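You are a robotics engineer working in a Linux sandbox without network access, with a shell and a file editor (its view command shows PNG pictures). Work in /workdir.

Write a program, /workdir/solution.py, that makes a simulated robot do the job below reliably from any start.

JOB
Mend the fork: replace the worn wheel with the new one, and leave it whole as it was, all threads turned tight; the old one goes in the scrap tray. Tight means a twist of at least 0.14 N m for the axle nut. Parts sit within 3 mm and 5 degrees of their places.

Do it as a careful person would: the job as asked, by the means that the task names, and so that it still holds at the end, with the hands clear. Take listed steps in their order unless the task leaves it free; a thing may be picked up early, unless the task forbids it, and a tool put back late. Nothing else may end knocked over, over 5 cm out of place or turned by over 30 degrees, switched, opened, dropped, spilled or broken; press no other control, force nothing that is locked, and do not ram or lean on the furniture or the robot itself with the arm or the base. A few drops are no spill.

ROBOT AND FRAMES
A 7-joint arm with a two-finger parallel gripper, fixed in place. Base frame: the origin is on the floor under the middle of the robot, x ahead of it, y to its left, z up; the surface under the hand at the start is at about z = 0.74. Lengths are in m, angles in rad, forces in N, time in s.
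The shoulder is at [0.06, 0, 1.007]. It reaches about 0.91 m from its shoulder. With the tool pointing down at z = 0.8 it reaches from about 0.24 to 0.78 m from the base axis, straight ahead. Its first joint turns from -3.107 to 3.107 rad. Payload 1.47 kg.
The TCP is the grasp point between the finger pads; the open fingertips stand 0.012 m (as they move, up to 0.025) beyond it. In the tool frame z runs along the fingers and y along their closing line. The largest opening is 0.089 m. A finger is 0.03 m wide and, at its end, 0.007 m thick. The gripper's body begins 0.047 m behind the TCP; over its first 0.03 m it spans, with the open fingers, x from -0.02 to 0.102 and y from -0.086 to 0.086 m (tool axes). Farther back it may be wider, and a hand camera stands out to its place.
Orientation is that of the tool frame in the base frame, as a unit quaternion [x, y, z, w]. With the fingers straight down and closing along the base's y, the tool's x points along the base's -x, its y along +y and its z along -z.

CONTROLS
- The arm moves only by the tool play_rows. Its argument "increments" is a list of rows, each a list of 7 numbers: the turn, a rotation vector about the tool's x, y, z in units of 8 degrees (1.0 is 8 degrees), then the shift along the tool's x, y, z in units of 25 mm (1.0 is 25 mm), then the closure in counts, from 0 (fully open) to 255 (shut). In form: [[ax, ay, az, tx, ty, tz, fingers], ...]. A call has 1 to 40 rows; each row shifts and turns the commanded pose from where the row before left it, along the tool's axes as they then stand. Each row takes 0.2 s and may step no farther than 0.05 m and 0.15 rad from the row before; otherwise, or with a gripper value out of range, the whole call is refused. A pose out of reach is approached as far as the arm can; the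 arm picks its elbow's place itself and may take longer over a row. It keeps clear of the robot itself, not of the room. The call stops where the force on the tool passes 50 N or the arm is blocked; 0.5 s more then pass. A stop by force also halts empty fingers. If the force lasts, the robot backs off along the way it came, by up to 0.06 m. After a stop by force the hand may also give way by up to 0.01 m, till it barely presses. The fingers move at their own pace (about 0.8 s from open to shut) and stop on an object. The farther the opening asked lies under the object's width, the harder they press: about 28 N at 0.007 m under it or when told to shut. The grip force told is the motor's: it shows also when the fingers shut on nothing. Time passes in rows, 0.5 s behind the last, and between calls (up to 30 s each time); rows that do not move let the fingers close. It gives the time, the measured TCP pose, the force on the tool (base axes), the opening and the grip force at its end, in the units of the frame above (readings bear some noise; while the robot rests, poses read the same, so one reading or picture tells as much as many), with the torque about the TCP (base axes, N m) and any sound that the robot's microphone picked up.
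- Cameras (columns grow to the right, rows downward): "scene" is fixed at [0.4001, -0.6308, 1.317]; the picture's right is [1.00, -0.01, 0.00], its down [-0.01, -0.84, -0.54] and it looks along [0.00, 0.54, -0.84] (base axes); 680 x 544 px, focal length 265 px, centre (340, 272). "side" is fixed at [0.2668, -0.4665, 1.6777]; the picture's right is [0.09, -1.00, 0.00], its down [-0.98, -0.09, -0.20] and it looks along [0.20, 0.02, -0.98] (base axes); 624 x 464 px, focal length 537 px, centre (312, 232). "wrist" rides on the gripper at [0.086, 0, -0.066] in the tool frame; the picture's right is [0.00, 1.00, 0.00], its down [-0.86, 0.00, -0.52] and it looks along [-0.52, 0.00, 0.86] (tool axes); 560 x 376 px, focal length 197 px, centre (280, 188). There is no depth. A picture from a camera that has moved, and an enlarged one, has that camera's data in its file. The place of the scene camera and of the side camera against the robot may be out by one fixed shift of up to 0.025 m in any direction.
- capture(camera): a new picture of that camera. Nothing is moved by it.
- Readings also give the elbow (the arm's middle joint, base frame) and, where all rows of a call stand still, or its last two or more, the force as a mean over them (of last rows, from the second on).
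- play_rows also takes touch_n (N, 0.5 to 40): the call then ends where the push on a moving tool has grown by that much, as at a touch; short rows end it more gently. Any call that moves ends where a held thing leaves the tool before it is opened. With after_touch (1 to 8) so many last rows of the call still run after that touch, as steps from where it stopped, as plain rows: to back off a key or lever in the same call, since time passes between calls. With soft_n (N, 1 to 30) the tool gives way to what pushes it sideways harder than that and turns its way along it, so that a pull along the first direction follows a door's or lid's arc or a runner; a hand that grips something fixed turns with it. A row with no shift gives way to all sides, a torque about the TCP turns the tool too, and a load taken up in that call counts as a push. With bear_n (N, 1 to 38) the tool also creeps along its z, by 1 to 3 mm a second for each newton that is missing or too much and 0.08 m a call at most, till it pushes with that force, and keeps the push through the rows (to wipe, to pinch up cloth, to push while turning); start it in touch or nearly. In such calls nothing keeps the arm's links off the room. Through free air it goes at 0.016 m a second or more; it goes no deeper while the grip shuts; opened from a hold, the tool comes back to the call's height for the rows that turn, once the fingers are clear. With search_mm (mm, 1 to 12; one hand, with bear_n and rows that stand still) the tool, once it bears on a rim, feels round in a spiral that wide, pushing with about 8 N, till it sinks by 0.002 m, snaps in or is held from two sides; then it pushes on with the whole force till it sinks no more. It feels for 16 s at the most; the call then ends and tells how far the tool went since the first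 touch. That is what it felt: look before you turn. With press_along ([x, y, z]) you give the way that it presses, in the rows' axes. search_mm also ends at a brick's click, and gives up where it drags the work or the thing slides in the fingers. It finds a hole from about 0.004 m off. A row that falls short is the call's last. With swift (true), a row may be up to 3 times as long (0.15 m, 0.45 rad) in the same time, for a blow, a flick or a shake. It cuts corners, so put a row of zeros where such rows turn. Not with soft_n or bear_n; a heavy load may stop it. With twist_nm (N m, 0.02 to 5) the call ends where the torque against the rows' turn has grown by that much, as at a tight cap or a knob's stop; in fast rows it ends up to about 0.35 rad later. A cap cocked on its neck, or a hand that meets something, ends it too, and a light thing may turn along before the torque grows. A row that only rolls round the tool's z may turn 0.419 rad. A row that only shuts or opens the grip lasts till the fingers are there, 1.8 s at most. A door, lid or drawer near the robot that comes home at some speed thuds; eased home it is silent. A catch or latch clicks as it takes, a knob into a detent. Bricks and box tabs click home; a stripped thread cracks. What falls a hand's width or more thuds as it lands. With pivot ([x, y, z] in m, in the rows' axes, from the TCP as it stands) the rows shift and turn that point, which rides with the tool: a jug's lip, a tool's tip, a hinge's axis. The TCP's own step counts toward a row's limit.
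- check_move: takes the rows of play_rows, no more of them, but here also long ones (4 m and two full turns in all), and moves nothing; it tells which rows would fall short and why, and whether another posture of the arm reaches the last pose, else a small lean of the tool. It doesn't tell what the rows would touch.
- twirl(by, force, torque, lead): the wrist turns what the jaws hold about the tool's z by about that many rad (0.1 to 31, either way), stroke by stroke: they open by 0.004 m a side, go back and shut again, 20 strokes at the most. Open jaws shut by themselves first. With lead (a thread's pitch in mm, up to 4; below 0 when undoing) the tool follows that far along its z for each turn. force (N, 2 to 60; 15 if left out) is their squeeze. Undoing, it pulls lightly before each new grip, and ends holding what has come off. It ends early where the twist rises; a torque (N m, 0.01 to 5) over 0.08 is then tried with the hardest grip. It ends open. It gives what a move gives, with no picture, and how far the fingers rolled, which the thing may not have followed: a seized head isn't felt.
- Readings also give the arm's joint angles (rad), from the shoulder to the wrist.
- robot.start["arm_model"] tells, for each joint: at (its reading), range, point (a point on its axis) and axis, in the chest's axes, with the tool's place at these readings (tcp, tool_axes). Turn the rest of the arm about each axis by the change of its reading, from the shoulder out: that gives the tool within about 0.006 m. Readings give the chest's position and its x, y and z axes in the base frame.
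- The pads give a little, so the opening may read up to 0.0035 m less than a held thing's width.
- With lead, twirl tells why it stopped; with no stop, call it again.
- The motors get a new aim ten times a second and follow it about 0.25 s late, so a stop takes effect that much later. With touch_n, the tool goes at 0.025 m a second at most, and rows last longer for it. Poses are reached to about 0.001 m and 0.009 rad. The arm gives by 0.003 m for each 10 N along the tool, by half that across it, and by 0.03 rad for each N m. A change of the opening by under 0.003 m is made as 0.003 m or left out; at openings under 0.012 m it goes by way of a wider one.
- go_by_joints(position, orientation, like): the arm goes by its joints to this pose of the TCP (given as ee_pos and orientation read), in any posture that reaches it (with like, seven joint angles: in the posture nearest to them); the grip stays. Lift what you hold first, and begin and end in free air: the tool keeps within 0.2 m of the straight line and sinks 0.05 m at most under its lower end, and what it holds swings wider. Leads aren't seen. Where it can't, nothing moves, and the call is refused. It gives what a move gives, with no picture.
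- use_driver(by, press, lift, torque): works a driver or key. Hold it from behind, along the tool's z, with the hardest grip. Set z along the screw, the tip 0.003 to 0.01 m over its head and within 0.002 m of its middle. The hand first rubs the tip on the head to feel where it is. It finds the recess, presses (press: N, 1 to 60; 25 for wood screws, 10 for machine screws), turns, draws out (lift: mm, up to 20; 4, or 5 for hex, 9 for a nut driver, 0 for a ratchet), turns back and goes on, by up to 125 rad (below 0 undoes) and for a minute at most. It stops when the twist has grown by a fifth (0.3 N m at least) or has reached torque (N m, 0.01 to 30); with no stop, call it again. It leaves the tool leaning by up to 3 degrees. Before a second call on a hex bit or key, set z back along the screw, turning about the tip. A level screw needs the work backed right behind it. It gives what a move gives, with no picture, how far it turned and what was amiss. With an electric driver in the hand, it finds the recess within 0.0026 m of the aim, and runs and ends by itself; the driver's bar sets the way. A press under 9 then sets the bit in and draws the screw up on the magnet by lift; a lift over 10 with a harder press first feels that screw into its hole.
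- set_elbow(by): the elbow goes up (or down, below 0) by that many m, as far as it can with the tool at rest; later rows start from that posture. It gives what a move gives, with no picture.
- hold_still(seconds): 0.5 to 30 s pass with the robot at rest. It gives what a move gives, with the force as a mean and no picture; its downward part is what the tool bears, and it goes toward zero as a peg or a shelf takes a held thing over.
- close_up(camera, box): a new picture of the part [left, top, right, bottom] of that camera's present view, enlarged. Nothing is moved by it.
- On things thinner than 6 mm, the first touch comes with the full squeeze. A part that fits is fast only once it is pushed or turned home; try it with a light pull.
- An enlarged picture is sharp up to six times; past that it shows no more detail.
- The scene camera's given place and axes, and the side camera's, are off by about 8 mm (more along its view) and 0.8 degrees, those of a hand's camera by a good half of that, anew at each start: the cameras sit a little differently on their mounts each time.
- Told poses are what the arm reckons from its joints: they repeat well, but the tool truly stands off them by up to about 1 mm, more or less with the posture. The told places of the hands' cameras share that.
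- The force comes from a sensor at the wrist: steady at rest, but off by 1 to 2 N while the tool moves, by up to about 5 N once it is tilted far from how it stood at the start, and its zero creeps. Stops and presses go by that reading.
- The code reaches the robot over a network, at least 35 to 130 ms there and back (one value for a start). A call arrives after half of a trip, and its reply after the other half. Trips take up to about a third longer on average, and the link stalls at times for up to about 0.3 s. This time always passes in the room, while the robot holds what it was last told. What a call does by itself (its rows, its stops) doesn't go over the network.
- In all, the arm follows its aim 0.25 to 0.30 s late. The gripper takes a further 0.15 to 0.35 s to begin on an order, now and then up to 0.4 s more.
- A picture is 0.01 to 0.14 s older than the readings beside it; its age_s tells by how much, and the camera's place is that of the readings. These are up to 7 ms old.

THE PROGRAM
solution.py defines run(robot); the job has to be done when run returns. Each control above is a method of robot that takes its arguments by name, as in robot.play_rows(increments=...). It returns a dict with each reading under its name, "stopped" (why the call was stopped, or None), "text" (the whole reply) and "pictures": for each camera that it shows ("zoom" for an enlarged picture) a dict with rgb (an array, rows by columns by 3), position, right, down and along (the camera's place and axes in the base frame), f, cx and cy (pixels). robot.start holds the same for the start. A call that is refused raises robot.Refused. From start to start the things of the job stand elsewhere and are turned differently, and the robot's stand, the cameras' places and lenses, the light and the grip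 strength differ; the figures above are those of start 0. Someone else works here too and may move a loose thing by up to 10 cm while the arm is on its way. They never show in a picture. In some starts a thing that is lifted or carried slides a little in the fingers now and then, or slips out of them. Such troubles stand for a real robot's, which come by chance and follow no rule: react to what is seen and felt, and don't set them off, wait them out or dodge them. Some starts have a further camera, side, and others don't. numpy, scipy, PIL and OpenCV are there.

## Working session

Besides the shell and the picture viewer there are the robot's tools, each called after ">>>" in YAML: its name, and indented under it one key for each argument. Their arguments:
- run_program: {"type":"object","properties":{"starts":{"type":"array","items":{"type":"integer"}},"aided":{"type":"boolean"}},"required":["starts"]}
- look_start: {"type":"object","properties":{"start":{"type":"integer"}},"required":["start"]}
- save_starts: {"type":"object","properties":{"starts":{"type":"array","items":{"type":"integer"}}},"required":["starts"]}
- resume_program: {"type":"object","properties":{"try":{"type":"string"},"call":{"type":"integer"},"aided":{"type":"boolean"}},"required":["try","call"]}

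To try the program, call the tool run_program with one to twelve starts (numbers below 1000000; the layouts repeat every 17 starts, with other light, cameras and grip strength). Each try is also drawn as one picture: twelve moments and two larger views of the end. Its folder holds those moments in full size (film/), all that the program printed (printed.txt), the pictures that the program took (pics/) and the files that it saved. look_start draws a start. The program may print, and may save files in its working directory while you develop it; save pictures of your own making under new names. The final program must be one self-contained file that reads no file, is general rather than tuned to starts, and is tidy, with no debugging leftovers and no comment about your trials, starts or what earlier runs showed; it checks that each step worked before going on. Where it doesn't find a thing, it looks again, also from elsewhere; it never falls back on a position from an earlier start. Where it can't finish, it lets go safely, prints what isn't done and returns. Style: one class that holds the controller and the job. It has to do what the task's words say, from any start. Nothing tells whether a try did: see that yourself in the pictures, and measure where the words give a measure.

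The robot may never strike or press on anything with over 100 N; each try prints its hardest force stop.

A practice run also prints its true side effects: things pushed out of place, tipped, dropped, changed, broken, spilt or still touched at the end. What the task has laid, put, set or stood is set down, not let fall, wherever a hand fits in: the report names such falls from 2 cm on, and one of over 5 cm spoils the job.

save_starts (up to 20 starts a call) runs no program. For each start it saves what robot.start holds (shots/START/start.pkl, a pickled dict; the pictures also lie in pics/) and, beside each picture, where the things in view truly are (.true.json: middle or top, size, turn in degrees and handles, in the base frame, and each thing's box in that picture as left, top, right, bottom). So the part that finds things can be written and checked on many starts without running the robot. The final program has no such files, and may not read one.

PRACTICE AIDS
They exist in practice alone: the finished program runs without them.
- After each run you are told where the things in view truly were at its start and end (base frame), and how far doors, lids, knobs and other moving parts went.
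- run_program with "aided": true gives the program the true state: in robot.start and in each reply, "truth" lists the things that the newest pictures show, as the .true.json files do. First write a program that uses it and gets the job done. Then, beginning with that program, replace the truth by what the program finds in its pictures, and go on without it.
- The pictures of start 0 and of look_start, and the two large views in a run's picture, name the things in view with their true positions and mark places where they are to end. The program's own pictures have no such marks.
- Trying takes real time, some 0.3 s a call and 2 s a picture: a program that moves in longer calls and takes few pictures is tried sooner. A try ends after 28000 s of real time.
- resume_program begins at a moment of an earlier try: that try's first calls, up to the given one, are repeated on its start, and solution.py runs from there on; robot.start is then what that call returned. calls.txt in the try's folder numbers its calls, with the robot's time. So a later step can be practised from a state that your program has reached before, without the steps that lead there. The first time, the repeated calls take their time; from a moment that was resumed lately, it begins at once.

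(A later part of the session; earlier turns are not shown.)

```bash
cd /workdir && sed -n 780,1100p main.py; cat mk.py devtail.py
```

```text
        return CARRY_HEIGHT + (0.0 if self.holds_square() else 0.035)

    def holding_at(self, pose):
        """The tool's pose that puts the held part at this pose."""
        return pose @ np.linalg.inv(self.in_hand)

    def turned_for(self, pose, yaw):
        """A pose for a round part that lets the hand keep this yaw."""
        return pose @ frame(turn=(yaw - yaw_of(self.holding_at(pose))) * UP)

    def foot_over(self, pose):
        return (self.tool @ self.in_hand)[2, 3] - pose[2, 3]

    def bring_over(self, pose, height):
        """Brings the held part over a pose; tells whether it hangs there free and well seen."""
        self.travel(at_height(self.holding_at(pose), self.table + self.carry_height()))
        self.measure_in_hand()
        free = self.move(lifted(self.holding_at(pose), height), step=0.005, touch_n=5)
        return self.measure_in_hand() and free

    def lower_onto(self, pose, force):
        """Lowers the held part till it bears; gives how high over the pose it then is (endless if it met nothing)."""
        if self.move(lifted(self.holding_at(pose), -0.008), step=0.002, touch_n=force):
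            return np.inf
        return self.foot_over(pose)

    def back_out(self):
        """Draws the open fingers back the way they point, and up."""
        if tilt_of(self.aim, -1) > 0.2:
            self.move(lifted(self.aim @ frame((0, 0, -0.035)), 0.01), step=0.005)
        self.rise()

    def release(self, gap=None):
        part, self.held = self.held, None
        self.where[part.name] = self.tool @ self.in_hand
        if tilt_of(self.where[part.name]) > 0.15:
            self.fallen = part
        self.set_fingers(gap or opening_for(self.width))
        self.back_out()

    def parking_pose(self):
        """A pose for the held part on a bare place near the fork, as nearly upright as the hand can bring it."""
        part, lean = self.held, levelling(self.in_hand)
        outline = apply(self.in_hand, corners(part.blocks[0]))
        points = np.vstack([hand_points(self.width), apply(self.in_hand, part.points)])
        height = np.max(apply(lean, points)[:, 2])

        def merit(tool):
            room = self.clearance(apply(tool, outline) * (1, 1, 0) + self.table * UP, part) - 0.025
            value = self.comfort(tool, self.width, part) + 4 * min(room, 0) + min(room, 0.02) - 0.04 * distance(tool, self.fork)
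            if tilt_of(lean) > 0.45:        # the hand lies toward the table's front, and aslant to the forearm
                aslant = abs(wrap(np.arctan2(tool[1, 2], tool[0, 2]) - self.bearing(tool)))
                value += 0.1 * tool[:3, 2] @ self.fork[:3, 1] - 0.01 * abs(self.roll(tool)) - (not 0.5 < aslant < 1.6)
            return value - tilt_of(self.within_reach(pointing_down(tool[:3, 3] + 0.11 * UP, 0.0)), -1)

        places = apply(self.fork, list(product(np.arange(-0.2, 0.24, 0.015), np.arange(-0.15, 0.06, 0.015), [height])))
        yaws = self.working_yaw + (np.arange(12) * np.pi / 6 if tilt_of(lean) > 0.45 else np.zeros(1))
        return max((pointing_down(place, yaw) @ lean for place, yaw in product(places, yaws)), key=merit) @ self.in_hand

    def park(self, part):
        """Sets the held part down on the table; one that isn't held square is turned toward upright on the way."""
        for _ in range(3):
            pose = self.parking_pose()
            self.bring_over(pose, 0.012)
            if self.foot_over(pose) < 0.018 and self.lower_onto(pose, 3) < 0.005:
                if tilt_of(self.aim, -1) > 0.45:
                    self.move(lifted(self.aim, 0.001 - min(0.0, self.foot_over(pose))), step=0.002)
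                return self.release()
            self.taken_spots.append(frame(np.append(middle_of(part, pose)[:2], self.table)))
        raise RuntimeError(f'no place was found to set the {part.name} down')

    def transfer(self, part, put):
        """Takes a part and puts it somewhere, anew after each mishap."""
        for _ in range(12):
            try:
                if not self.held:
                    self.take(part)
                if self.holds_square():
                    return put(part)
                self.park(part)
            except InterruptedError as mishap:
                print(f'Trying again: {mishap}.')
        raise RuntimeError(f'the {part.name} could not be put in its place')

    # ------------------------------------------------------------ the steps of the job

    def fork_candidates(self):
        """Rough poses of the fork: from the first pictures, then from new ones with the hand elsewhere."""
        pictures = self.robot.start['pictures']
        for bearing in (0.0, 0.8, -0.8, 1.6, -1.6, None):
            fits = []
            for picture in pictures.values():
                view = make_view(picture, white_of(picture))
                found = seek(FORK, view, np.append(self.shoulder[:2], TABLE), 0.8, FORK.flat)
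                fits += [fit(FORK, poses[0], view, depth=0.015, tilt=0.01) for poses in likeliest(FORK, found, view, 3)]
            for best in sorted(fits, key=lambda result: -result.quality)[:3]:
                if best.quality > 0.4:
                    yield frame((*best.pose[:2, 3], TABLE), yaw_of(best.pose) * UP)
            if bearing is not None:
                x, y = self.shoulder[:2] + 0.42 * np.array([np.cos(bearing), np.sin(bearing)])
                self.travel(pointing_down((x, y, TABLE + LOOKOUT_HEIGHT), bearing + 2.4))
                pictures = {name: self.robot.capture(camera=name)['pictures'][name] for name in pictures}

    def find_fork(self):
        """Finds the fork and gives a wide picture of the table round it."""
        for rough in self.fork_candidates():
            self.fork = rough
            self.travel(next(self.lookouts(FORK)))
            picture = self.robot.capture(camera='wrist')['pictures']['wrist']
            self.white = white_of(picture)
            pose, _ = self.measure_fork(rough, 0.035, 0.6)
            if pose is not None:
                self.fork = frame(pose[:3, 3], yaw_of(pose) * UP)
                return picture
        raise RuntimeError('the fork was not found')

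    def calibrate_camera(self):
        """Sees the fork from all round, which fixes the camera's place on the hand and the fork's on the table."""
        first = self.roll(pointing_down(self.fork[:3, 3], self.working_yaw))
        for height, shift in ((0.16, 0.0), (0.175, 0.4), (0.15, -0.4)):
            place = np.append(apply(self.fork, (0.02, 0, 0))[:2], TABLE + height)
            views, poses = [], []
            for roll in (*(np.sign(first) * np.array([2.1, 0.0, -2.1]) + shift), first):
                self.travel(pointing_down(place, self.bearing(frame(place)) + roll))
                pose, view = self.measure_fork(self.fork, 0.012, 0.45)
                if pose is not None:
                    views.append(view)
                    poses.append(pose)
            if len(views) == 4:
                correction, fork, agreement = calibrate(views, poses)
                if agreement > 0.8:
                    self.correction, self.fork = correction, fork
                    return
        raise RuntimeError('the fork could not be measured')

    def feel_nut(self, margin):
        """How far the nut's top lies over where it is thought to be when it is home."""
        top = pointing_down(apply(self.seat(NUT), (0, 0, NUT.blocks[0][3] + TIPS)), self.working_yaw)
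        self.move(lifted(top, margin))
        self.set_fingers(0)
        if self.move(lifted(top, -margin), step=0.002, touch_n=3):
            raise RuntimeError('the nut was not felt on the axle')
        height = self.tool[2, 3] - top[2, 3]
        self.move(lifted(self.aim, 0.02), step=0.01)
        return height

    def survey(self):
        picture = self.find_fork()
        self.calibrate_camera()
        height = self.feel_nut(0.025)
        self.correction[:3, 3] += height * UP @ (self.tool @ self.camera_on_tool)[:3, :3]
        self.fork = lifted(self.fork, height)
        self.table = self.fork[2, 3]
        view = make_view(picture, self.white, self.correction)
        known = [(FORK, self.fork), (OLD, self.seat(OLD)), (NUT, self.seat(NUT))]
        for thing in (NEW, TRAY):
            found = seek(thing, view, self.fork[:3, 3], 0.4, thing.flat)
            guesses = [poses[0] for poses in likeliest(thing, found, view, 2)]
            best = best_fit(thing, guesses, view, depth=0.001, tilt=0.005)
            if best.quality > 0.4:
                self.where[thing.name] = best.pose
                known.append((thing, best.pose))
        self.room = map_table(view, self.fork, known)
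        for thing in (NEW, TRAY):
            if thing.name not in self.where:
                self.locate(thing)
        self.where.update({part.name: self.seat(part) for part in (OLD, LEG, NUT)})

    def twirl(self, foot, **arguments):
        """Turns the nut, whose foot is at this height over its seat; gives its new height and why it stopped."""
        self.move(usual_grasp(NUT, lifted(self.seat(NUT), foot), yaw_of(self.aim)), step=0.003, touch_n=10)
        stopped = self.command('twirl', **arguments) or ''
        self.aim = self.tool
        self.closure = round(255 * (1 - self.reading['finger_gap'] / OPEN))
        foot -= self.reading['fingers rolled'] * PITCH / (2 * np.pi)
        return float(np.clip(foot, 0, AXLE_TOP - NUT.seat)), stopped

    def unscrew(self, foot=0.0):
        """Turns the nut off its thread; it ends in the fingers or loose on the axle's tip."""
        width = NUT.pinches[0][2]
        self.set_fingers(opening_for(width))
        self.travel(at_height(usual_grasp(NUT, self.seat(NUT), self.working_yaw), self.table + CARRY_HEIGHT))
        for _ in range(10):
            foot, stopped = self.twirl(foot, by=-31, force=40, lead=-1000 * PITCH)
            if 'come off' in stopped or 'nothing' in stopped:
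                self.where[NUT.name] = lifted(self.seat(NUT), foot)
                if self.grips(width):
                    self.closure = round(255 * (1 - (width - 0.008) / OPEN))
                    self.held, self.in_hand, self.width = NUT, np.linalg.inv(usual_grasp(NUT, np.eye(4), 0.0)), width
                return
        raise RuntimeError('the nut did not come off its thread')

    def remove_nut(self):
        self.unscrew()
        self.transfer(NUT, self.park)

    def scrap(self, wheel):
        """Sets the held wheel down in the tray, with the fingers toward the tray's far ends."""
        for _ in range(4):
            tray = self.locate(TRAY)
            floor = frame((*tray[:2, 3], self.table + TRAY_FLOOR))
            tools = [usual_grasp(wheel, floor, yaw_of(tray) + turn) for turn in np.arange(24) * np.pi / 12]
            pose = self.turned_for(floor, yaw_of(max(tools, key=lambda tool: self.comfort(tool, self.width, wheel))))
            self.bring_over(pose, TRAY.blocks[0][3] + 0.014)
            now = self.measure(TRAY, tray, least=0.35)
            if now is not None and distance(now, tray) < 0.008 and self.lower_onto(pose, 4) < 0.014:
                self.release(self.width + 0.008)
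                if not self.is_scrapped():
                    raise InterruptedError('the worn wheel is not in the tray')
                return
        raise RuntimeError('the worn wheel could not be set down in the tray')

    def is_scrapped(self):
        wheel = between(self.locate(TRAY), self.locate(OLD))
        return bool(np.all(np.abs(middle_of(OLD, wheel)[:2]) < (0.03, 0.04)) and lowest(OLD, wheel) < 0.012)

    def thread_on(self, part, rest):
        """Lowers the held part over the axle till its foot is at most this far over its seat."""
        for _ in range(3):
            yaw = self.working_yaw
            pose = self.seat(part) if part is LEG else self.turned_for(self.seat(part), yaw)
            hover = AXLE_TOP - part.seat + 0.006
            if not (self.bring_over(pose, hover) and self.holds_square()):
                break
            self.move(lifted(self.holding_at(pose), hover), step=0.002)
            if self.lower_onto(lifted(pose, rest - 0.002), 6) <= 0.002:
                return
            self.command('play_rows', increments=[[0, 0, 0, 0, 0, 0, self.closure]] * 15, bear_n=10, search_mm=4)
            self.aim = self.tool
            self.measure_in_hand()
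            if self.foot_over(pose) <= rest:
                return
        self.park(part)
        raise InterruptedError(f'the {part.name} did not go onto the axle')

    def mount(self, part):
        self.thread_on(part, 0.002)
        self.release()
        pose = self.measure(part, self.seat(part))
        if pose is None or distance(pose, self.seat(part)) > 0.003 or angle(pose, self.seat(part)) > 0.06:
            raise InterruptedError(f'the {part.name} does not sit in its place')

    def twist_of_nut(self):
        """Twists the nut on with the hardest grip; gives the twist that it held against."""
        self.set_fingers(0)
        twist, zero = 0.0, self.reading['torque'][2]
        for _ in range(4):
            self.command('play_rows', increments=[[0, 0, 0.5, 0, 0, 0, 255]])
            twist = max(twist, self.reading['torque'][2] - zero)
        self.set_fingers(opening_for(self.width))
        self.aim = self.tool
        return twist

    def screw_on(self, nut):
        self.thread_on(nut, AXLE_TOP - nut.seat)
        foot, self.held = self.foot_over(self.seat(nut)), None
        self.where[nut.name] = self.seat(nut)
        for _ in range(7):
            foot, stopped = self.twirl(foot, by=31, force=20, torque=TIGHT + 0.01, lead=1000 * PITCH)
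            if 'nothing' in stopped:
                self.fallen = nut
                raise InterruptedError('the nut fell off the axle')
            if stopped and self.twist_of_nut() >= TIGHT:
                break
        else:
            raise RuntimeError('the nut did not come tight')
        self.rise()
        foot = self.feel_nut(0.015)
        if foot > 0.002:
            self.unscrew(foot)
            raise InterruptedError('the nut came tight before it was home')

    def finish(self):
        self.set_fingers(OPEN)
        if not self.is_scrapped():
            self.transfer(OLD, self.scrap)
        self.rise(0.24)

    def let_go(self):
        """Sets down what is held, if it can, and takes the hand clear."""
        try:
            if self.held:
                self.park(self.held)
        except (RuntimeError, InterruptedError, self.robot.Refused):
            if self.held:
                self.move(at_height(self.aim, self.table), step=0.003, touch_n=3)
        self.held = None
        self.set_fingers(min(OPEN, self.reading['finger_gap'] + 0.012))
        self.rise(0.24)

    def work(self):
        steps = [('find the fork and its parts', self.survey),
                 ('take the axle nut off', self.remove_nut),
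                 ('take the fork leg off', lambda: self.transfer(LEG, self.park)),
                 ('put the worn wheel in the scrap tray', lambda: self.transfer(OLD, self.scrap)),
                 ('fit the new wheel', lambda: self.transfer(NEW, self.mount)),
                 ('put the fork leg back', lambda: self.transfer(LEG, self.mount)),
                 ('screw the axle nut tight', lambda: self.transfer(NUT, self.screw_on)),
                 ('check the tray and clear the hand', self.finish)]
        for number, (_, step) in enumerate(steps):
            try:
                step()
            except (RuntimeError, InterruptedError, self.robot.Refused) as trouble:
                print(f'Stopped: {trouble}. Not done: {"; ".join(name for name, _ in steps[number:])}.')
                return self.let_go()
        print('Done: the new wheel is fitted, the nut is home and tight, and the worn wheel lies in the tray.')


def run(robot):
    ForkRepair(robot).work()
import sys,zlib,base64
# mk.py tail.py [state.pkl]
src=open('main.py').read()+open('devtail.py').read()
if len(sys.argv)>2: src+='\nBLOB='+repr(base64.b64encode(zlib.compress(open(sys.argv[2],'rb').read())))+'\n'
if len(sys.argv)>1: src+=open(sys.argv[1]).read()
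open('solution.py','w').write(src)


# ---- development logging
import builtins, time, traceback
def log(*a):
    with open('log.txt','a') as f: builtins.print(*a,file=f)
def print(*a):
    log('PRINT',*a); builtins.print(*a)
np.set_printoptions(precision=1,suppress=True,linewidth=200)
NAMES={'fork leg':'red fork leg'}
class Spy:
    def __init__(s,r): s.r=r; s.T={}; s.Refused=r.Refused; s.start=r.start; s.n=0; s.t=0; s.note(r.start)
    def note(s,o):
        for t in o.get('truth') or []:
            if 'centre' in t: s.T[t['name']]=t
    def __getattr__(s,name):
        def f(**k):
            o=getattr(s.r,name)(**k); s.n+=1; s.note(o); s.t=o.get('time_s',s.t)
            if o['stopped'] and ('as much as was asked' not in o['stopped'] or k.get('touch_n',0)>=5): log('    stop',s.n,name,k.get('touch_n'),o['stopped'][:110],o.get('ee_pos'),o.get('force'))
            if name=='twirl': log('    twirl',s.n,o['fingers rolled'],o['ee_pos'],o['finger_gap'],o['force'],s.T.get('axle nut',{}).get('centre'))
            if 'search_mm' in k: log('    search',s.n,o.get('the tool went since the first touch'),o['ee_pos'],o['force'])
            if 'microphone' in o['text'] or 'sound' in o['text'].lower(): log('    sound',s.n,[l for l in o['text'].split('\n') if 'sound' in l.lower() or 'microphone' in l])
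            return o
        return f
def traced(cls):
    def desc(self,x):
        if isinstance(x,np.ndarray) and x.shape==(4,4):
            if self.fork is None: return str(x[:3,3]*1000)
            d=between(self.fork,x); return f'{d[:3,3]*1000} y{np.degrees(yaw_of(d)):.1f} t{np.degrees(tilt_of(x)):.1f}'
        if isinstance(x,SimpleNamespace): return getattr(x,'name','view')
        if isinstance(x,tuple): return ' '.join(desc(self,y) for y in x)
        if isinstance(x,float): return f'{x:.4f}'
        if callable(x): return x.__name__
        return str(x)[:60] if not isinstance(x,dict) else 'pic'
    def err(self,thing,pose):
        t=self.robot.T.get(NAMES.get(thing.name,thing.name))
        if t is None or pose is None: return ''
        b=thing.blocks[0]; c=apply(pose,[(b[0]+b[1])/2,0,b[3]/2]); return f'err {(c-t["centre"])@self.fork[:3,:3]*1000} true tilt {t["tilt"]}'
    def wrapit(name):
        f=getattr(cls,name)
        def g(self,*a,**k):
            if name in('transfer','unscrew','finish','survey'): log(f'== {self.robot.n} {self.robot.t:.0f}s',name,desc(self,a))
            t0=time.process_time(); Q.clear(); r=f(self,*a,**k); q=' '.join(f'q{x:.2f}' for x in Q[-1:])
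            if name=='measure': log('  measure',self.robot.n,a[0].name,q,desc(self,r),err(self,a[0],r))
            elif name=='measure_in_hand': log('  inhand',self.robot.n,q,between(usual_grasp(self.held,np.eye(4),0.0),np.linalg.inv(self.in_hand))[:3,3]*1000,f't{np.degrees(tilt_of(self.in_hand,-1)):.1f}',self.reading['finger_gap'],'F',self.reading['force'],err(self,self.held,self.tool@self.in_hand))
            elif name=='measure_fork': log('  fork',self.robot.n,q,desc(self,r[0]))
            elif name=='survey': log('  corr',self.correction[:3,3]*1000,np.degrees(turn_of(self.correction))*100,'fork',self.fork[:3,3]*1000,np.degrees(yaw_of(self.fork)),{k:desc(self,v) for k,v in self.where.items() if k in('new wheel','scrap tray')}); cv2.imwrite('room.png',np.clip(128+self.room*2000,0,255).astype(np.uint8))
            elif name=='lower_onto': log('  lower',self.robot.n,f'{r*1000:.1f}','off',between(a[0],self.tool@self.in_hand)[:2,3]*1000,self.reading['force'])
            elif name not in('transfer','unscrew','finish'): log(' ',name,self.robot.n,desc(self,r),f'cpu{time.process_time()-t0:.1f}')
            return r
        setattr(cls,name,g)
    for n in('transfer','unscrew','finish','survey','measure','measure_in_hand','measure_fork','lower_onto','parking_pose','choose_grasp','feel_nut','twist_of_nut','spot','is_scrapped'): wrapit(n)
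Q=[]
_best=best_fit
def best_fit(*a,**k):
    r=_best(*a,**k); Q.append(r.quality); return r
traced(ForkRepair)
def run(robot):
    s=Spy(robot)
    try: ForkRepair(s).work()
    except Exception: log(traceback.format_exc()); raise
    log('END',s.n,s.t,time.process_time())

import pickle, base64
PARTS={p.name:p for p in (NUT,LEG,NEW,OLD,TRAY)}
def save_state(j):
    d={k:v for k,v in vars(j).items() if k!='robot'}; d['held']=j.held.name if j.held else None
    d['reading']={k:v for k,v in j.reading.items() if k not in('pictures','truth')}
    d['lens']=SimpleNamespace(**dict(vars(j.lens),image=np.zeros(j.lens.image.shape[:2]+(0,))))
    d['T']=j.robot.T; d['n']=j.robot.n; d['room']=j.room.astype(np.float16)
    pickle.dump(d,open(f'state_{j.robot.n}.pkl','wb'))
def load_state(robot,blob):
    import zlib
    d=pickle.loads(zlib.decompress(base64.b64decode(blob))); s=Spy(robot); s.T=d.pop('T'); s.n=d.pop('n')
    j=ForkRepair.__new__(ForkRepair); vars(j).update(d); j.robot=s; j.held=PARTS.get(d['held']); j.room=j.room.astype(float)
    return j
def snap(j,tag,thing=None,pose=None):
    v=j.look() if thing is None else j.zoom(thing,pose,0.025)
    keep(j,tag,v)
def keep(j,tag,v):
    d=dict(vars(v)); d['image']=cv2.imencode('.png',np.clip(v.image*170,0,255).astype(np.uint8))[1]
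    d.update(truth=dict(j.robot.T),tool=j.tool,fork=j.fork,gap=j.reading['finger_gap'])
    pickle.dump(d,open(f'{j.robot.n:03d}_{tag}.pkl','wb'))
```

```bash
cd /workdir && python mk.py && python -c "import ast;ast.parse(open('solution.py').read())" && ls runs | tail -5
```

```text
018_start0
018_start2
018_start7
019_start0
020_start0
```

>>> run_program:
  starts: [39,41,34,45]
  aided: true

```text
start 39: the program ran to its end; ended at 616 s after 173 calls; force stops 0; side effects: none; picture: runs/021_start39/film.png
truly, at the start (base frame, m): new wheel middle [0.226, 0.336, 0.757], turned -55.0 degrees; red fork leg middle [0.442, 0.52, 0.812], turned 0.0 degrees; axle nut middle [0.42, 0.52, 0.824], turned 0.0 degrees; worn wheel middle [0.42, 0.52, 0.789], turned 0.0 degrees; scrap tray top [0.648, 0.471, 0.744], turned 8.0 degrees; shaft nut middle [0.065, 0.41, 0.747], turned 0.0 degrees; roller bearing middle [0.07, 0.495, 0.744], turned 161.0 degrees; belt pulley middle [-0.015, 0.425, 0.748], turned 0.0 degrees; roller shaft middle [-0.13, 0.51, 0.83], turned 0.0 degrees; orange star wheel middle [-0.005, 0.545, 0.747], turned 92.0 degrees; green intake wheel middle [-0.26, 0.56, 0.75], turned 46.0 degrees; roller leaflet middle [-0.13, 0.799, 0.873], turned 0.0 degrees
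truly, at the end (base frame, m): new wheel middle [0.421, 0.52, 0.789], turned 77.0 degrees; red fork leg middle [0.443, 0.52, 0.812], turned 0.0 degrees; axle nut middle [0.42, 0.52, 0.824], turned -178.0 degrees; worn wheel middle [0.65, 0.472, 0.761], turned -21.0 degrees; scrap tray top [0.647, 0.471, 0.744], turned 8.0 degrees; scrap tray middle [0.647, 0.471, 0.754], turned 8.0 degrees; fork leaflet middle [0.491, 0.814, 0.873], turned 11.0 degrees
Done: the new wheel is fitted, the nut is home and tight, and the worn wheel lies in the tray.

start 41: the program ran to its end; ended at 596 s after 169 calls; force stops 0; side effects: none; picture: runs/021_start41/film.png
truly, at the start (base frame, m): new wheel middle [0.37, 0.482, 0.757], turned -19.0 degrees; red fork leg middle [0.52, 0.458, 0.812], turned -90.0 degrees; axle nut middle [0.52, 0.48, 0.824], turned -90.0 degrees; worn wheel middle [0.52, 0.48, 0.789], turned -90.0 degrees; scrap tray top [0.524, 0.275, 0.744], turned -116.0 degrees
truly, at the end (base frame, m): new wheel middle [0.52, 0.48, 0.789], turned -95.0 degrees; red fork leg middle [0.519, 0.458, 0.812], turned -90.0 degrees; axle nut middle [0.52, 0.48, 0.824], turned -100.0 degrees; worn wheel middle [0.525, 0.275, 0.761], turned 93.0 degrees; scrap tray top [0.524, 0.275, 0.744], turned -116.0 degrees; scrap tray middle [0.524, 0.275, 0.754], turned -116.0 degrees; fork leaflet middle [0.783, 0.464, 0.873], turned -91.0 degrees
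Done: the new wheel is fitted, the nut is home and tight, and the worn wheel lies in the tray.

start 34: the program ran to its end; ended at 639 s after 171 calls; force stops 0; side effects: none; picture: runs/021_start34/film.png
truly, at the start (base frame, m): new wheel middle [0.554, -0.235, 0.757], turned -13.0 degrees; red fork leg middle [0.47, -0.392, 0.812], turned -90.0 degrees; axle nut middle [0.47, -0.37, 0.824], turned -90.0 degrees; worn wheel middle [0.47, -0.37, 0.789], turned -90.0 degrees; scrap tray top [0.435, -0.581, 0.744], turned -68.0 degrees; roller bearing middle [0.445, -0.02, 0.744], turned 71.0 degrees; shaft nut middle [0.36, -0.015, 0.747], turned -90.0 degrees; orange star wheel middle [0.495, 0.055, 0.747], turned 2.0 degrees; belt pulley middle [0.375, 0.065, 0.748], turned -90.0 degrees; roller shaft middle [0.46, 0.18, 0.83], turned -90.0 degrees
truly, at the end (base frame, m): new wheel middle [0.47, -0.37, 0.789], turned 66.0 degrees; red fork leg middle [0.47, -0.392, 0.812], turned -90.0 degrees; axle nut middle [0.47, -0.37, 0.824], turned 55.0 degrees; worn wheel middle [0.436, -0.582, 0.761], turned -98.0 degrees; scrap tray top [0.436, -0.581, 0.744], turned -68.0 degrees; scrap tray middle [0.436, -0.581, 0.754], turned -68.0 degrees; fork leaflet middle [0.803, -0.428, 0.873], turned -85.0 degrees
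Done: the new wheel is fitted, the nut is home and tight, and the worn wheel lies in the tray.

start 45: the program ran to its end; ended at 590 s after 171 calls; force stops 0; side effects: none; picture: runs/021_start45/film.png
truly, at the start (base frame, m): new wheel middle [0.159, 0.579, 0.757], turned -13.0 degrees; red fork leg middle [0.327, 0.55, 0.812], turned -45.0 degrees; axle nut middle [0.311, 0.566, 0.824], turned -45.0 degrees; worn wheel middle [0.311, 0.566, 0.789], turned -45.0 degrees; scrap tray top [0.449, 0.386, 0.744], turned -77.0 degrees; shaft nut middle [-0.018, 0.739, 0.747], turned -45.0 degrees
truly, at the end (base frame, m): new wheel middle [0.311, 0.565, 0.789], turned -13.0 degrees; red fork leg middle [0.327, 0.551, 0.812], turned -45.0 degrees; axle nut middle [0.311, 0.566, 0.824], turned -51.0 degrees; worn wheel middle [0.45, 0.385, 0.761], turned -47.0 degrees; scrap tray top [0.449, 0.386, 0.744], turned -77.0 degrees; scrap tray middle [0.449, 0.386, 0.754], turned -77.0 degrees; fork leaflet middle [0.549, 0.738, 0.873], turned -59.0 degrees
Done: the new wheel is fitted, the nut is home and tight, and the worn wheel lies in the tray.
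```

```bash
cd /workdir && cat runs/021_start34/log.txt | cut -c1-190; grep -c . runs/021_start45/log.txt; grep -E "inhand|stop|PRINT" runs/021_start45/log.txt | cut -c1-150
```

```text
== 0 0s survey 
  fork 4 q0.89 [ 2.5 15.3 -1.2] y0.3 t0.6
  fork 7 q0.90 [-0.6  1.1 -0.9] y-0.2 t0.5
  fork 9 q0.66 [ 0.4  2.3 -0.2] y0.0 t0.2
  fork 11 q0.77 [ 0.8  1.2 -1.2] y-0.1 t0.3
  fork 13 q0.90 [-0.2  1.2  0.1] y-0.3 t0.4
  feel_nut 17 0.0015 cpu0.0
  corr [-0.5  0.4 -1.3] [-23.9  22.3  15.3] fork [ 469.7 -369.   739.9] -90.13103277186859 {'new wheel': '[-133.6   83.5   -0.2] y90.1 t0.0', 'scrap tray': '[214.8 -34.8  -0.2] y-158.9 t0.0'
== 17 43s unscrew 
    twirl 21 -12.933 [0.4704, -0.3706, 0.8471] 0.0388 [0.3, -0.2, -0.1] [0.47, -0.37, 0.826]
    twirl 23 -12.741 [0.47, -0.3697, 0.8492] 0.0388 [0.1, -0.2, 0.1] [0.47, -0.37, 0.829]
    twirl 25 -12.566 [0.4699, -0.3701, 0.8517] 0.0388 [0.0, 0.1, 0.0] [0.47, -0.37, 0.831]
    stop 27 twirl None it has come off its thread and is still held [0.47, -0.3694, 0.8572] [0.2, 0.2, -0.7]
    twirl 27 -4.189 [0.47, -0.3694, 0.8572] 0.026 [0.2, 0.2, -0.7] [0.47, -0.37, 0.836]
== 27 297s transfer axle nut park
  parking_pose 27 [-110.  -15.    0.] y180.0 t0.0 cpu0.3
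  inhand 30 q0.98 [-1.6  0.  -0.3] t0.3 0.026 F [0.2, 0.1, -0.6] err [-0.3  0.5  0.7] true tilt 0
  inhand 32 q0.99 [-0.9  0.4 -0.1] t0.2 0.026 F [0.0, -0.1, -0.5] err [-0.7 -0.2 -0.2] true tilt 0
  lower 33 0.2 off [-1.  -0.2] [0.0, 0.2, 0.1]
== 35 312s transfer fork leg park
  measure 38 fork leg q0.83 [ 0.2  0.2 67.2] y-0.0 t0.0 err [-0.8 -0.2  0.1] true tilt 1
  choose_grasp 38 [24.2  0.2 93.9] y180.0 t180.0 0.0360 cpu0.0
  measure 43 fork leg q0.87 [ 0.1  0.5 67.2] y0.1 t0.0 err [-0.9  0.1  0.1] true tilt 1
  measure 45 fork leg q0.87 [ 0.2  0.4 67.1] y0.1 t0.0 err [-0.8  0.  -0. ] true tilt 1
  inhand 47 q0.87 [-0.5 -0.5 -0.6] t0.8 0.036 F [0.0, -0.2, -0.3] err [-0.5  0.1 -0.1] true tilt 0
  parking_pose 48 [ -28.5 -120.5   -0. ] y0.0 t0.0 cpu0.3
  inhand 50 q0.97 [-0.8  0.  -1.3] t0.7 0.036 F [0.0, 0.3, -0.8] err [ 0.2  0.2 -1.1] true tilt 1
  inhand 52 q0.97 [-0.4 -0.  -1.2] t0.6 0.036 F [0.1, -0.1, -0.8] err [-0.2  0.3 -0.8] true tilt 1
  lower 53 -0.7 off [0.2 0.4] [0.1, 0.1, 0.1]
== 55 337s transfer worn wheel scrap
  measure 58 worn wheel q0.80 [ 1.   0.2 32.3] y0.0 t0.0 err [-0.  -0.1  0.7] true tilt 0
  choose_grasp 58 [ 1.   0.2 53.2] y180.0 t180.0 0.0756 cpu0.0
  measure 63 worn wheel q0.80 [ 0.5  0.4 32.1] y0.0 t0.0 err [-0.6  0.1  0.5] true tilt 0
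  measure 65 worn wheel q0.74 [ 0.2  0.4 31.9] y0.0 t0.0 err [-0.8  0.   0.3] true tilt 0
  inhand 67 q0.75 [-0.1 -0.1 -0.5] t0.3 0.0756 F [0.2, 0.0, 0.0] err [-0.9 -0.   0.4] true tilt 0
  measure 71 scrap tray q0.67 [211.8 -33.9   1. ] y-157.7 t0.0 err [-0.3  0.3  0.9] true tilt 0
  inhand 74 q0.85 [-0.2 -0.2 -0.7] t0.3 0.0756 F [-0.1, 0.0, -1.5] err [-1.1 -0.1 -0.1] true tilt 0
  inhand 76 q0.85 [-0.1 -0.  -0.6] t0.3 0.0756 F [0.1, -0.1, -1.6] err [-0.6  0.6  0.4] true tilt 0
  measure 77 scrap tray q0.57 [211.2 -33.9   0.4] y-157.7 t0.0 err [-0.9  0.3  0.3] true tilt 0
  lower 78 0.4 off [-0.  1.] [0.6, -0.2, 0.2]
  measure 83 scrap tray q0.96 [211.5 -33.8   0.8] y-157.7 t0.0 err [-0.6 -0.7  0.7] true tilt 0
  measure 85 worn wheel q0.98 [212.4 -33.4   4.3] y-7.8 t0.0 err [-0.7 -0.2  0.7] true tilt 0
  is_scrapped 85 True cpu0.1
== 85 373s transfer new wheel mount
  measure 87 new wheel q0.98 [-134.6   83.8    0.2] y90.1 t0.0 err [-0.5 -0.2  0.6] true tilt 0
  choose_grasp 87 [-134.6   83.8   21. ] y101.0 t180.0 0.0756 cpu0.1
  measure 92 new wheel q0.90 [-134.9   83.7    0.2] y90.1 t0.0 err [-0.7 -0.4  0.6] true tilt 0
  measure 94 new wheel q0.83 [-135.2   83.8    0. ] y90.1 t0.0 err [-1.1 -0.2  0.4] true tilt 0
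  inhand 96 q0.83 [-0.2  0.5  0.8] t0.3 0.0756 F [-0.2, 0.5, 0.4] err [-0.9  0.  -0.2] true tilt 0
  inhand 99 q0.82 [-0.7  0.2  0.9] t0.2 0.0756 F [0.3, 0.1, -1.7] err [-0.4  0.2  0.3] true tilt 0
  inhand 101 q0.83 [-0.7  0.2  1. ] t0.1 0.0756 F [-0.1, -0.3, -1.7] err [-0.4  0.2  0.8] true tilt 0
    stop 103 play_rows 6 stopped in row 33: the force on the tool changed by as much as was asked; the commanded pose now lies on the r [0.4698, -0.3703, 0.7917] [0.1, 0.4, 0.3]
  lower 103 0.9 off [-0.6 -0.2] [0.1, 0.4, 0.3]
  measure 106 new wheel q0.83 [ 0.9 -0.4 31.8] y0.0 t0.0 err [-0.1 -0.7  0.2] true tilt 0
== 106 411s transfer fork leg mount
  measure 109 fork leg q0.97 [ -27.2 -120.3    0. ] y0.1 t0.0 err [ 0.5  0.4 -0.1] true tilt 0
  choose_grasp 109 [  -3.2 -120.2   26.7] y-179.9 t180.0 0.0360 cpu0.0
  measure 114 fork leg q0.98 [ -28.4 -120.3    0. ] y0.1 t0.0 err [-0.7  0.4 -0.1] true tilt 0
  measure 116 fork leg q0.98 [ -28.2 -120.2    0. ] y0.1 t0.0 err [-0.5  0.5 -0.1] true tilt 0
  inhand 118 q0.97 [-0.3 -0.3  0.1] t0.2 0.036 F [0.2, 0.0, -0.1] err [-0.5  0.  -0.3] true tilt 0
  inhand 121 q0.96 [-0.2 -0.2  0.2] t0.2 0.036 F [0.4, 0.2, -0.7] err [-0.5 -0.2 -0.4] true tilt 0
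  inhand 123 q1.00 [ 0.6 -0.1 -2. ] t1.4 0.036 F [0.4, 0.2, -0.6] err [-0.4  0.5 -0.4] true tilt 1
    stop 125 play_rows 6 stopped in row 16: the force on the tool changed by as much as was asked; the commanded pose now lies on the r [0.47, -0.3937, 0.8358] [0.2, -0.1, 0.6]
  lower 125 0.2 off [0.1 0.4] [0.2, -0.1, 0.6]
  measure 128 fork leg q0.86 [-0.3  0.2 67.2] y-0.2 t0.0 err [-1.3 -0.3  0.1] true tilt 1
== 128 440s transfer axle nut screw_on
  measure 131 axle nut q0.91 [-108.8  -14.2    0.1] y179.8 t0.0 err [-0.9  0.7 -0.5] true tilt 0
  choose_grasp 131 [-108.8  -14.2   27.4] y-174.3 t180.0 0.0257 cpu0.1
  measure 136 axle nut q0.97 [-109.1  -14.7    0.5] y179.8 t0.0 err [-1.2  0.2 -0.1] true tilt 0
  measure 138 axle nut q0.99 [-109.2  -14.6    0.4] y179.8 t0.0 err [-1.3  0.3 -0.2] true tilt 0
  inhand 140 q0.99 [ 1.3 -0.4  0.3] t0.6 0.026 F [0.1, -0.1, 0.1] err [-0.6  0.4 -0.7] true tilt 1
  inhand 143 q0.94 [ 1.7 -0.1  0.2] t1.2 0.026 F [0.4, 0.3, -0.7] err [-0.6  0.3 -0.8] true tilt 0
  inhand 145 q0.92 [ 2.   0.2 -0.7] t1.2 0.026 F [0.3, -0.3, -0.7] err [ 0.8  0.1 -0.8] true tilt 1
    stop 147 play_rows 6 stopped in row 8: the force on the tool changed by as much as was asked; the commanded pose now lies on the ro [0.47, -0.3674, 0.852] [0.1, -0.5, 0.3]
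  lower 147 -0.1 off [-0.5  0.1] [0.1, -0.5, 0.3]
    twirl 149 21.118 [0.4705, -0.3701, 0.8477] 0.0388 [0.4, -0.1, -0.3] [0.47, -0.37, 0.827]
    twirl 151 15.882 [0.47, -0.37, 0.8457] 0.0388 [0.5, -0.3, -0.1] [0.47, -0.37, 0.824]
    stop 153 twirl None the twist at the wrist rose to the torque asked for [0.4699, -0.3687, 0.8432] [0.5, -0.1, -0.2]
    twirl 153 0.367 [0.4699, -0.3687, 0.8432] 0.0384 [0.5, -0.1, -0.2] [0.47, -0.37, 0.824]
  twist_of_nut 159 0.3400 cpu0.0
  feel_nut 164 0.0001 cpu0.0
== 164 631s finish 
  measure 168 scrap tray q0.98 [212.2 -33.6   0.8] y-157.7 t0.0 err [ 0.1 -0.4  0.7] true tilt 0
  measure 170 worn wheel q0.99 [212.7 -33.4   4.3] y-7.8 t0.0 err [-0.4 -0.2  0.7] true tilt 0
  is_scrapped 170 True cpu0.1
PRINT Done: the new wheel is fitted, the nut is home and tight, and the worn wheel lies in the tray.
END 171 639.0 12.966723501
89
    stop 25 twirl None it has come off its thread and is still held [0.3116, 0.5661, 0.8583] [-0.1, -0.2, -0.1]
  inhand 28 q0.98 [-0.6  0.1 -0.7] t0.5 0.0256 F [0.0, 0.1, -0.1] err [-0.3  0.9  0.3] true tilt 0
  inhand 30 q0.94 [-0.4 -0.1 -0.9] t0.9 0.0256 F [0.1, -0.2, -0.2] err [-0.1  0.3  0.1] true tilt 0
  inhand 45 q0.93 [ 0.4 -0.2 -1. ] t0.9 0.0358 F [-0.1, 0.4, 0.5] err [-0.1  0.  -0.7] true tilt 1
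  inhand 48 q0.97 [ 0.4  0.1 -1.3] t0.9 0.0358 F [0.1, 0.4, -0.4] err [ 0.6  0.5 -0.7] true tilt 0
  inhand 50 q0.98 [-0.1 -0.1 -1.5] t0.6 0.0358 F [0.1, 0.0, 0.1] err [ 0.4  0.5 -0.3] true tilt 1
  inhand 65 q0.79 [ 0.6 -0.2 -0.6] t0.3 0.0755 F [0.0, 0.0, 0.5] err [-0.3  0.4  0.3] true tilt 0
  inhand 72 q0.87 [ 0.6 -0.  -0.5] t0.4 0.0755 F [0.3, -0.2, -1.4] err [-0.6  0.2 -0.2] true tilt 1
  inhand 74 q0.86 [ 0.7 -0.1 -0.7] t0.4 0.0755 F [-0.1, 0.0, -1.4] err [-0.6  0.7  0.6] true tilt 0
  inhand 94 q0.84 [0.  0.2 0.7] t0.2 0.0755 F [0.1, -0.7, 0.8] err [-0.1  0.2 -0.2] true tilt 0
  inhand 97 q0.84 [-0.3  0.1  0.3] t0.2 0.0755 F [0.1, 0.5, -2.0] err [-0.   0.6 -0.2] true tilt 0
  inhand 99 q0.85 [ 0.4 -0.   0.8] t0.3 0.0755 F [0.1, -0.1, -1.4] err [-0.5  0.   0.7] true tilt 0
    stop 101 play_rows 6 stopped in row 12: the force on the tool changed by as much as was asked; the commanded pose now lies on the r [0.3118, 0.566
    stop 102 play_rows None stopped in row 15: it sank and bears again, or is held from two sides; the commanded pose is now the measured  [0.3114, 0.
  inhand 103 q0.78 [0.5 0.3 0.5] t0.5 0.0755 F [0.2, -0.6, 0.6] err [-0.1 -0.1  0.3] true tilt 1
  inhand 118 q0.99 [ 0.1 -0.2 -0.3] t0.4 0.0358 F [0.3, -0.2, 0.4] err [-0.3 -0.1 -0.6] true tilt 0
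  inhand 121 q0.98 [ 0.3 -0.4 -0.5] t0.5 0.0358 F [0.0, -0.2, -0.3] err [-0.6  0.2 -0.2] true tilt 0
  inhand 123 q1.00 [0.3 0.1 0.1] t0.4 0.0358 F [0.1, -0.3, -0.6] err [-0.7  0.1  0.2] true tilt 0
    stop 125 play_rows 6 stopped in row 16: the force on the tool changed by as much as was asked; the commanded pose now lies on the r [0.3283, 0.549
  inhand 140 q0.98 [ 0.4  0.5 -0.3] t0.6 0.0259 F [-0.2, 0.2, 0.6] err [ 0.3  0.5 -0.8] true tilt 1
  inhand 143 q0.92 [ 1.7 -0.6 -0.3] t0.7 0.0259 F [-0.7, -0.3, -0.4] err [ 0.6  0.1 -0.9] true tilt 1
  inhand 145 q0.95 [ 0.9  0.5 -0.9] t1.1 0.0259 F [0.0, -0.5, -0.2] err [ 0.9  0.  -1.5] true tilt 1
    stop 147 play_rows 6 stopped in row 8: the force on the tool changed by as much as was asked; the commanded pose now lies on the ro [0.311, 0.5667
    stop 153 twirl None the twist at the wrist rose to the torque asked for [0.3129, 0.5659, 0.8441] [-0.2, 0.1, 0.1]
PRINT Done: the new wheel is fitted, the nut is home and tight, and the worn wheel lies in the tray.
```

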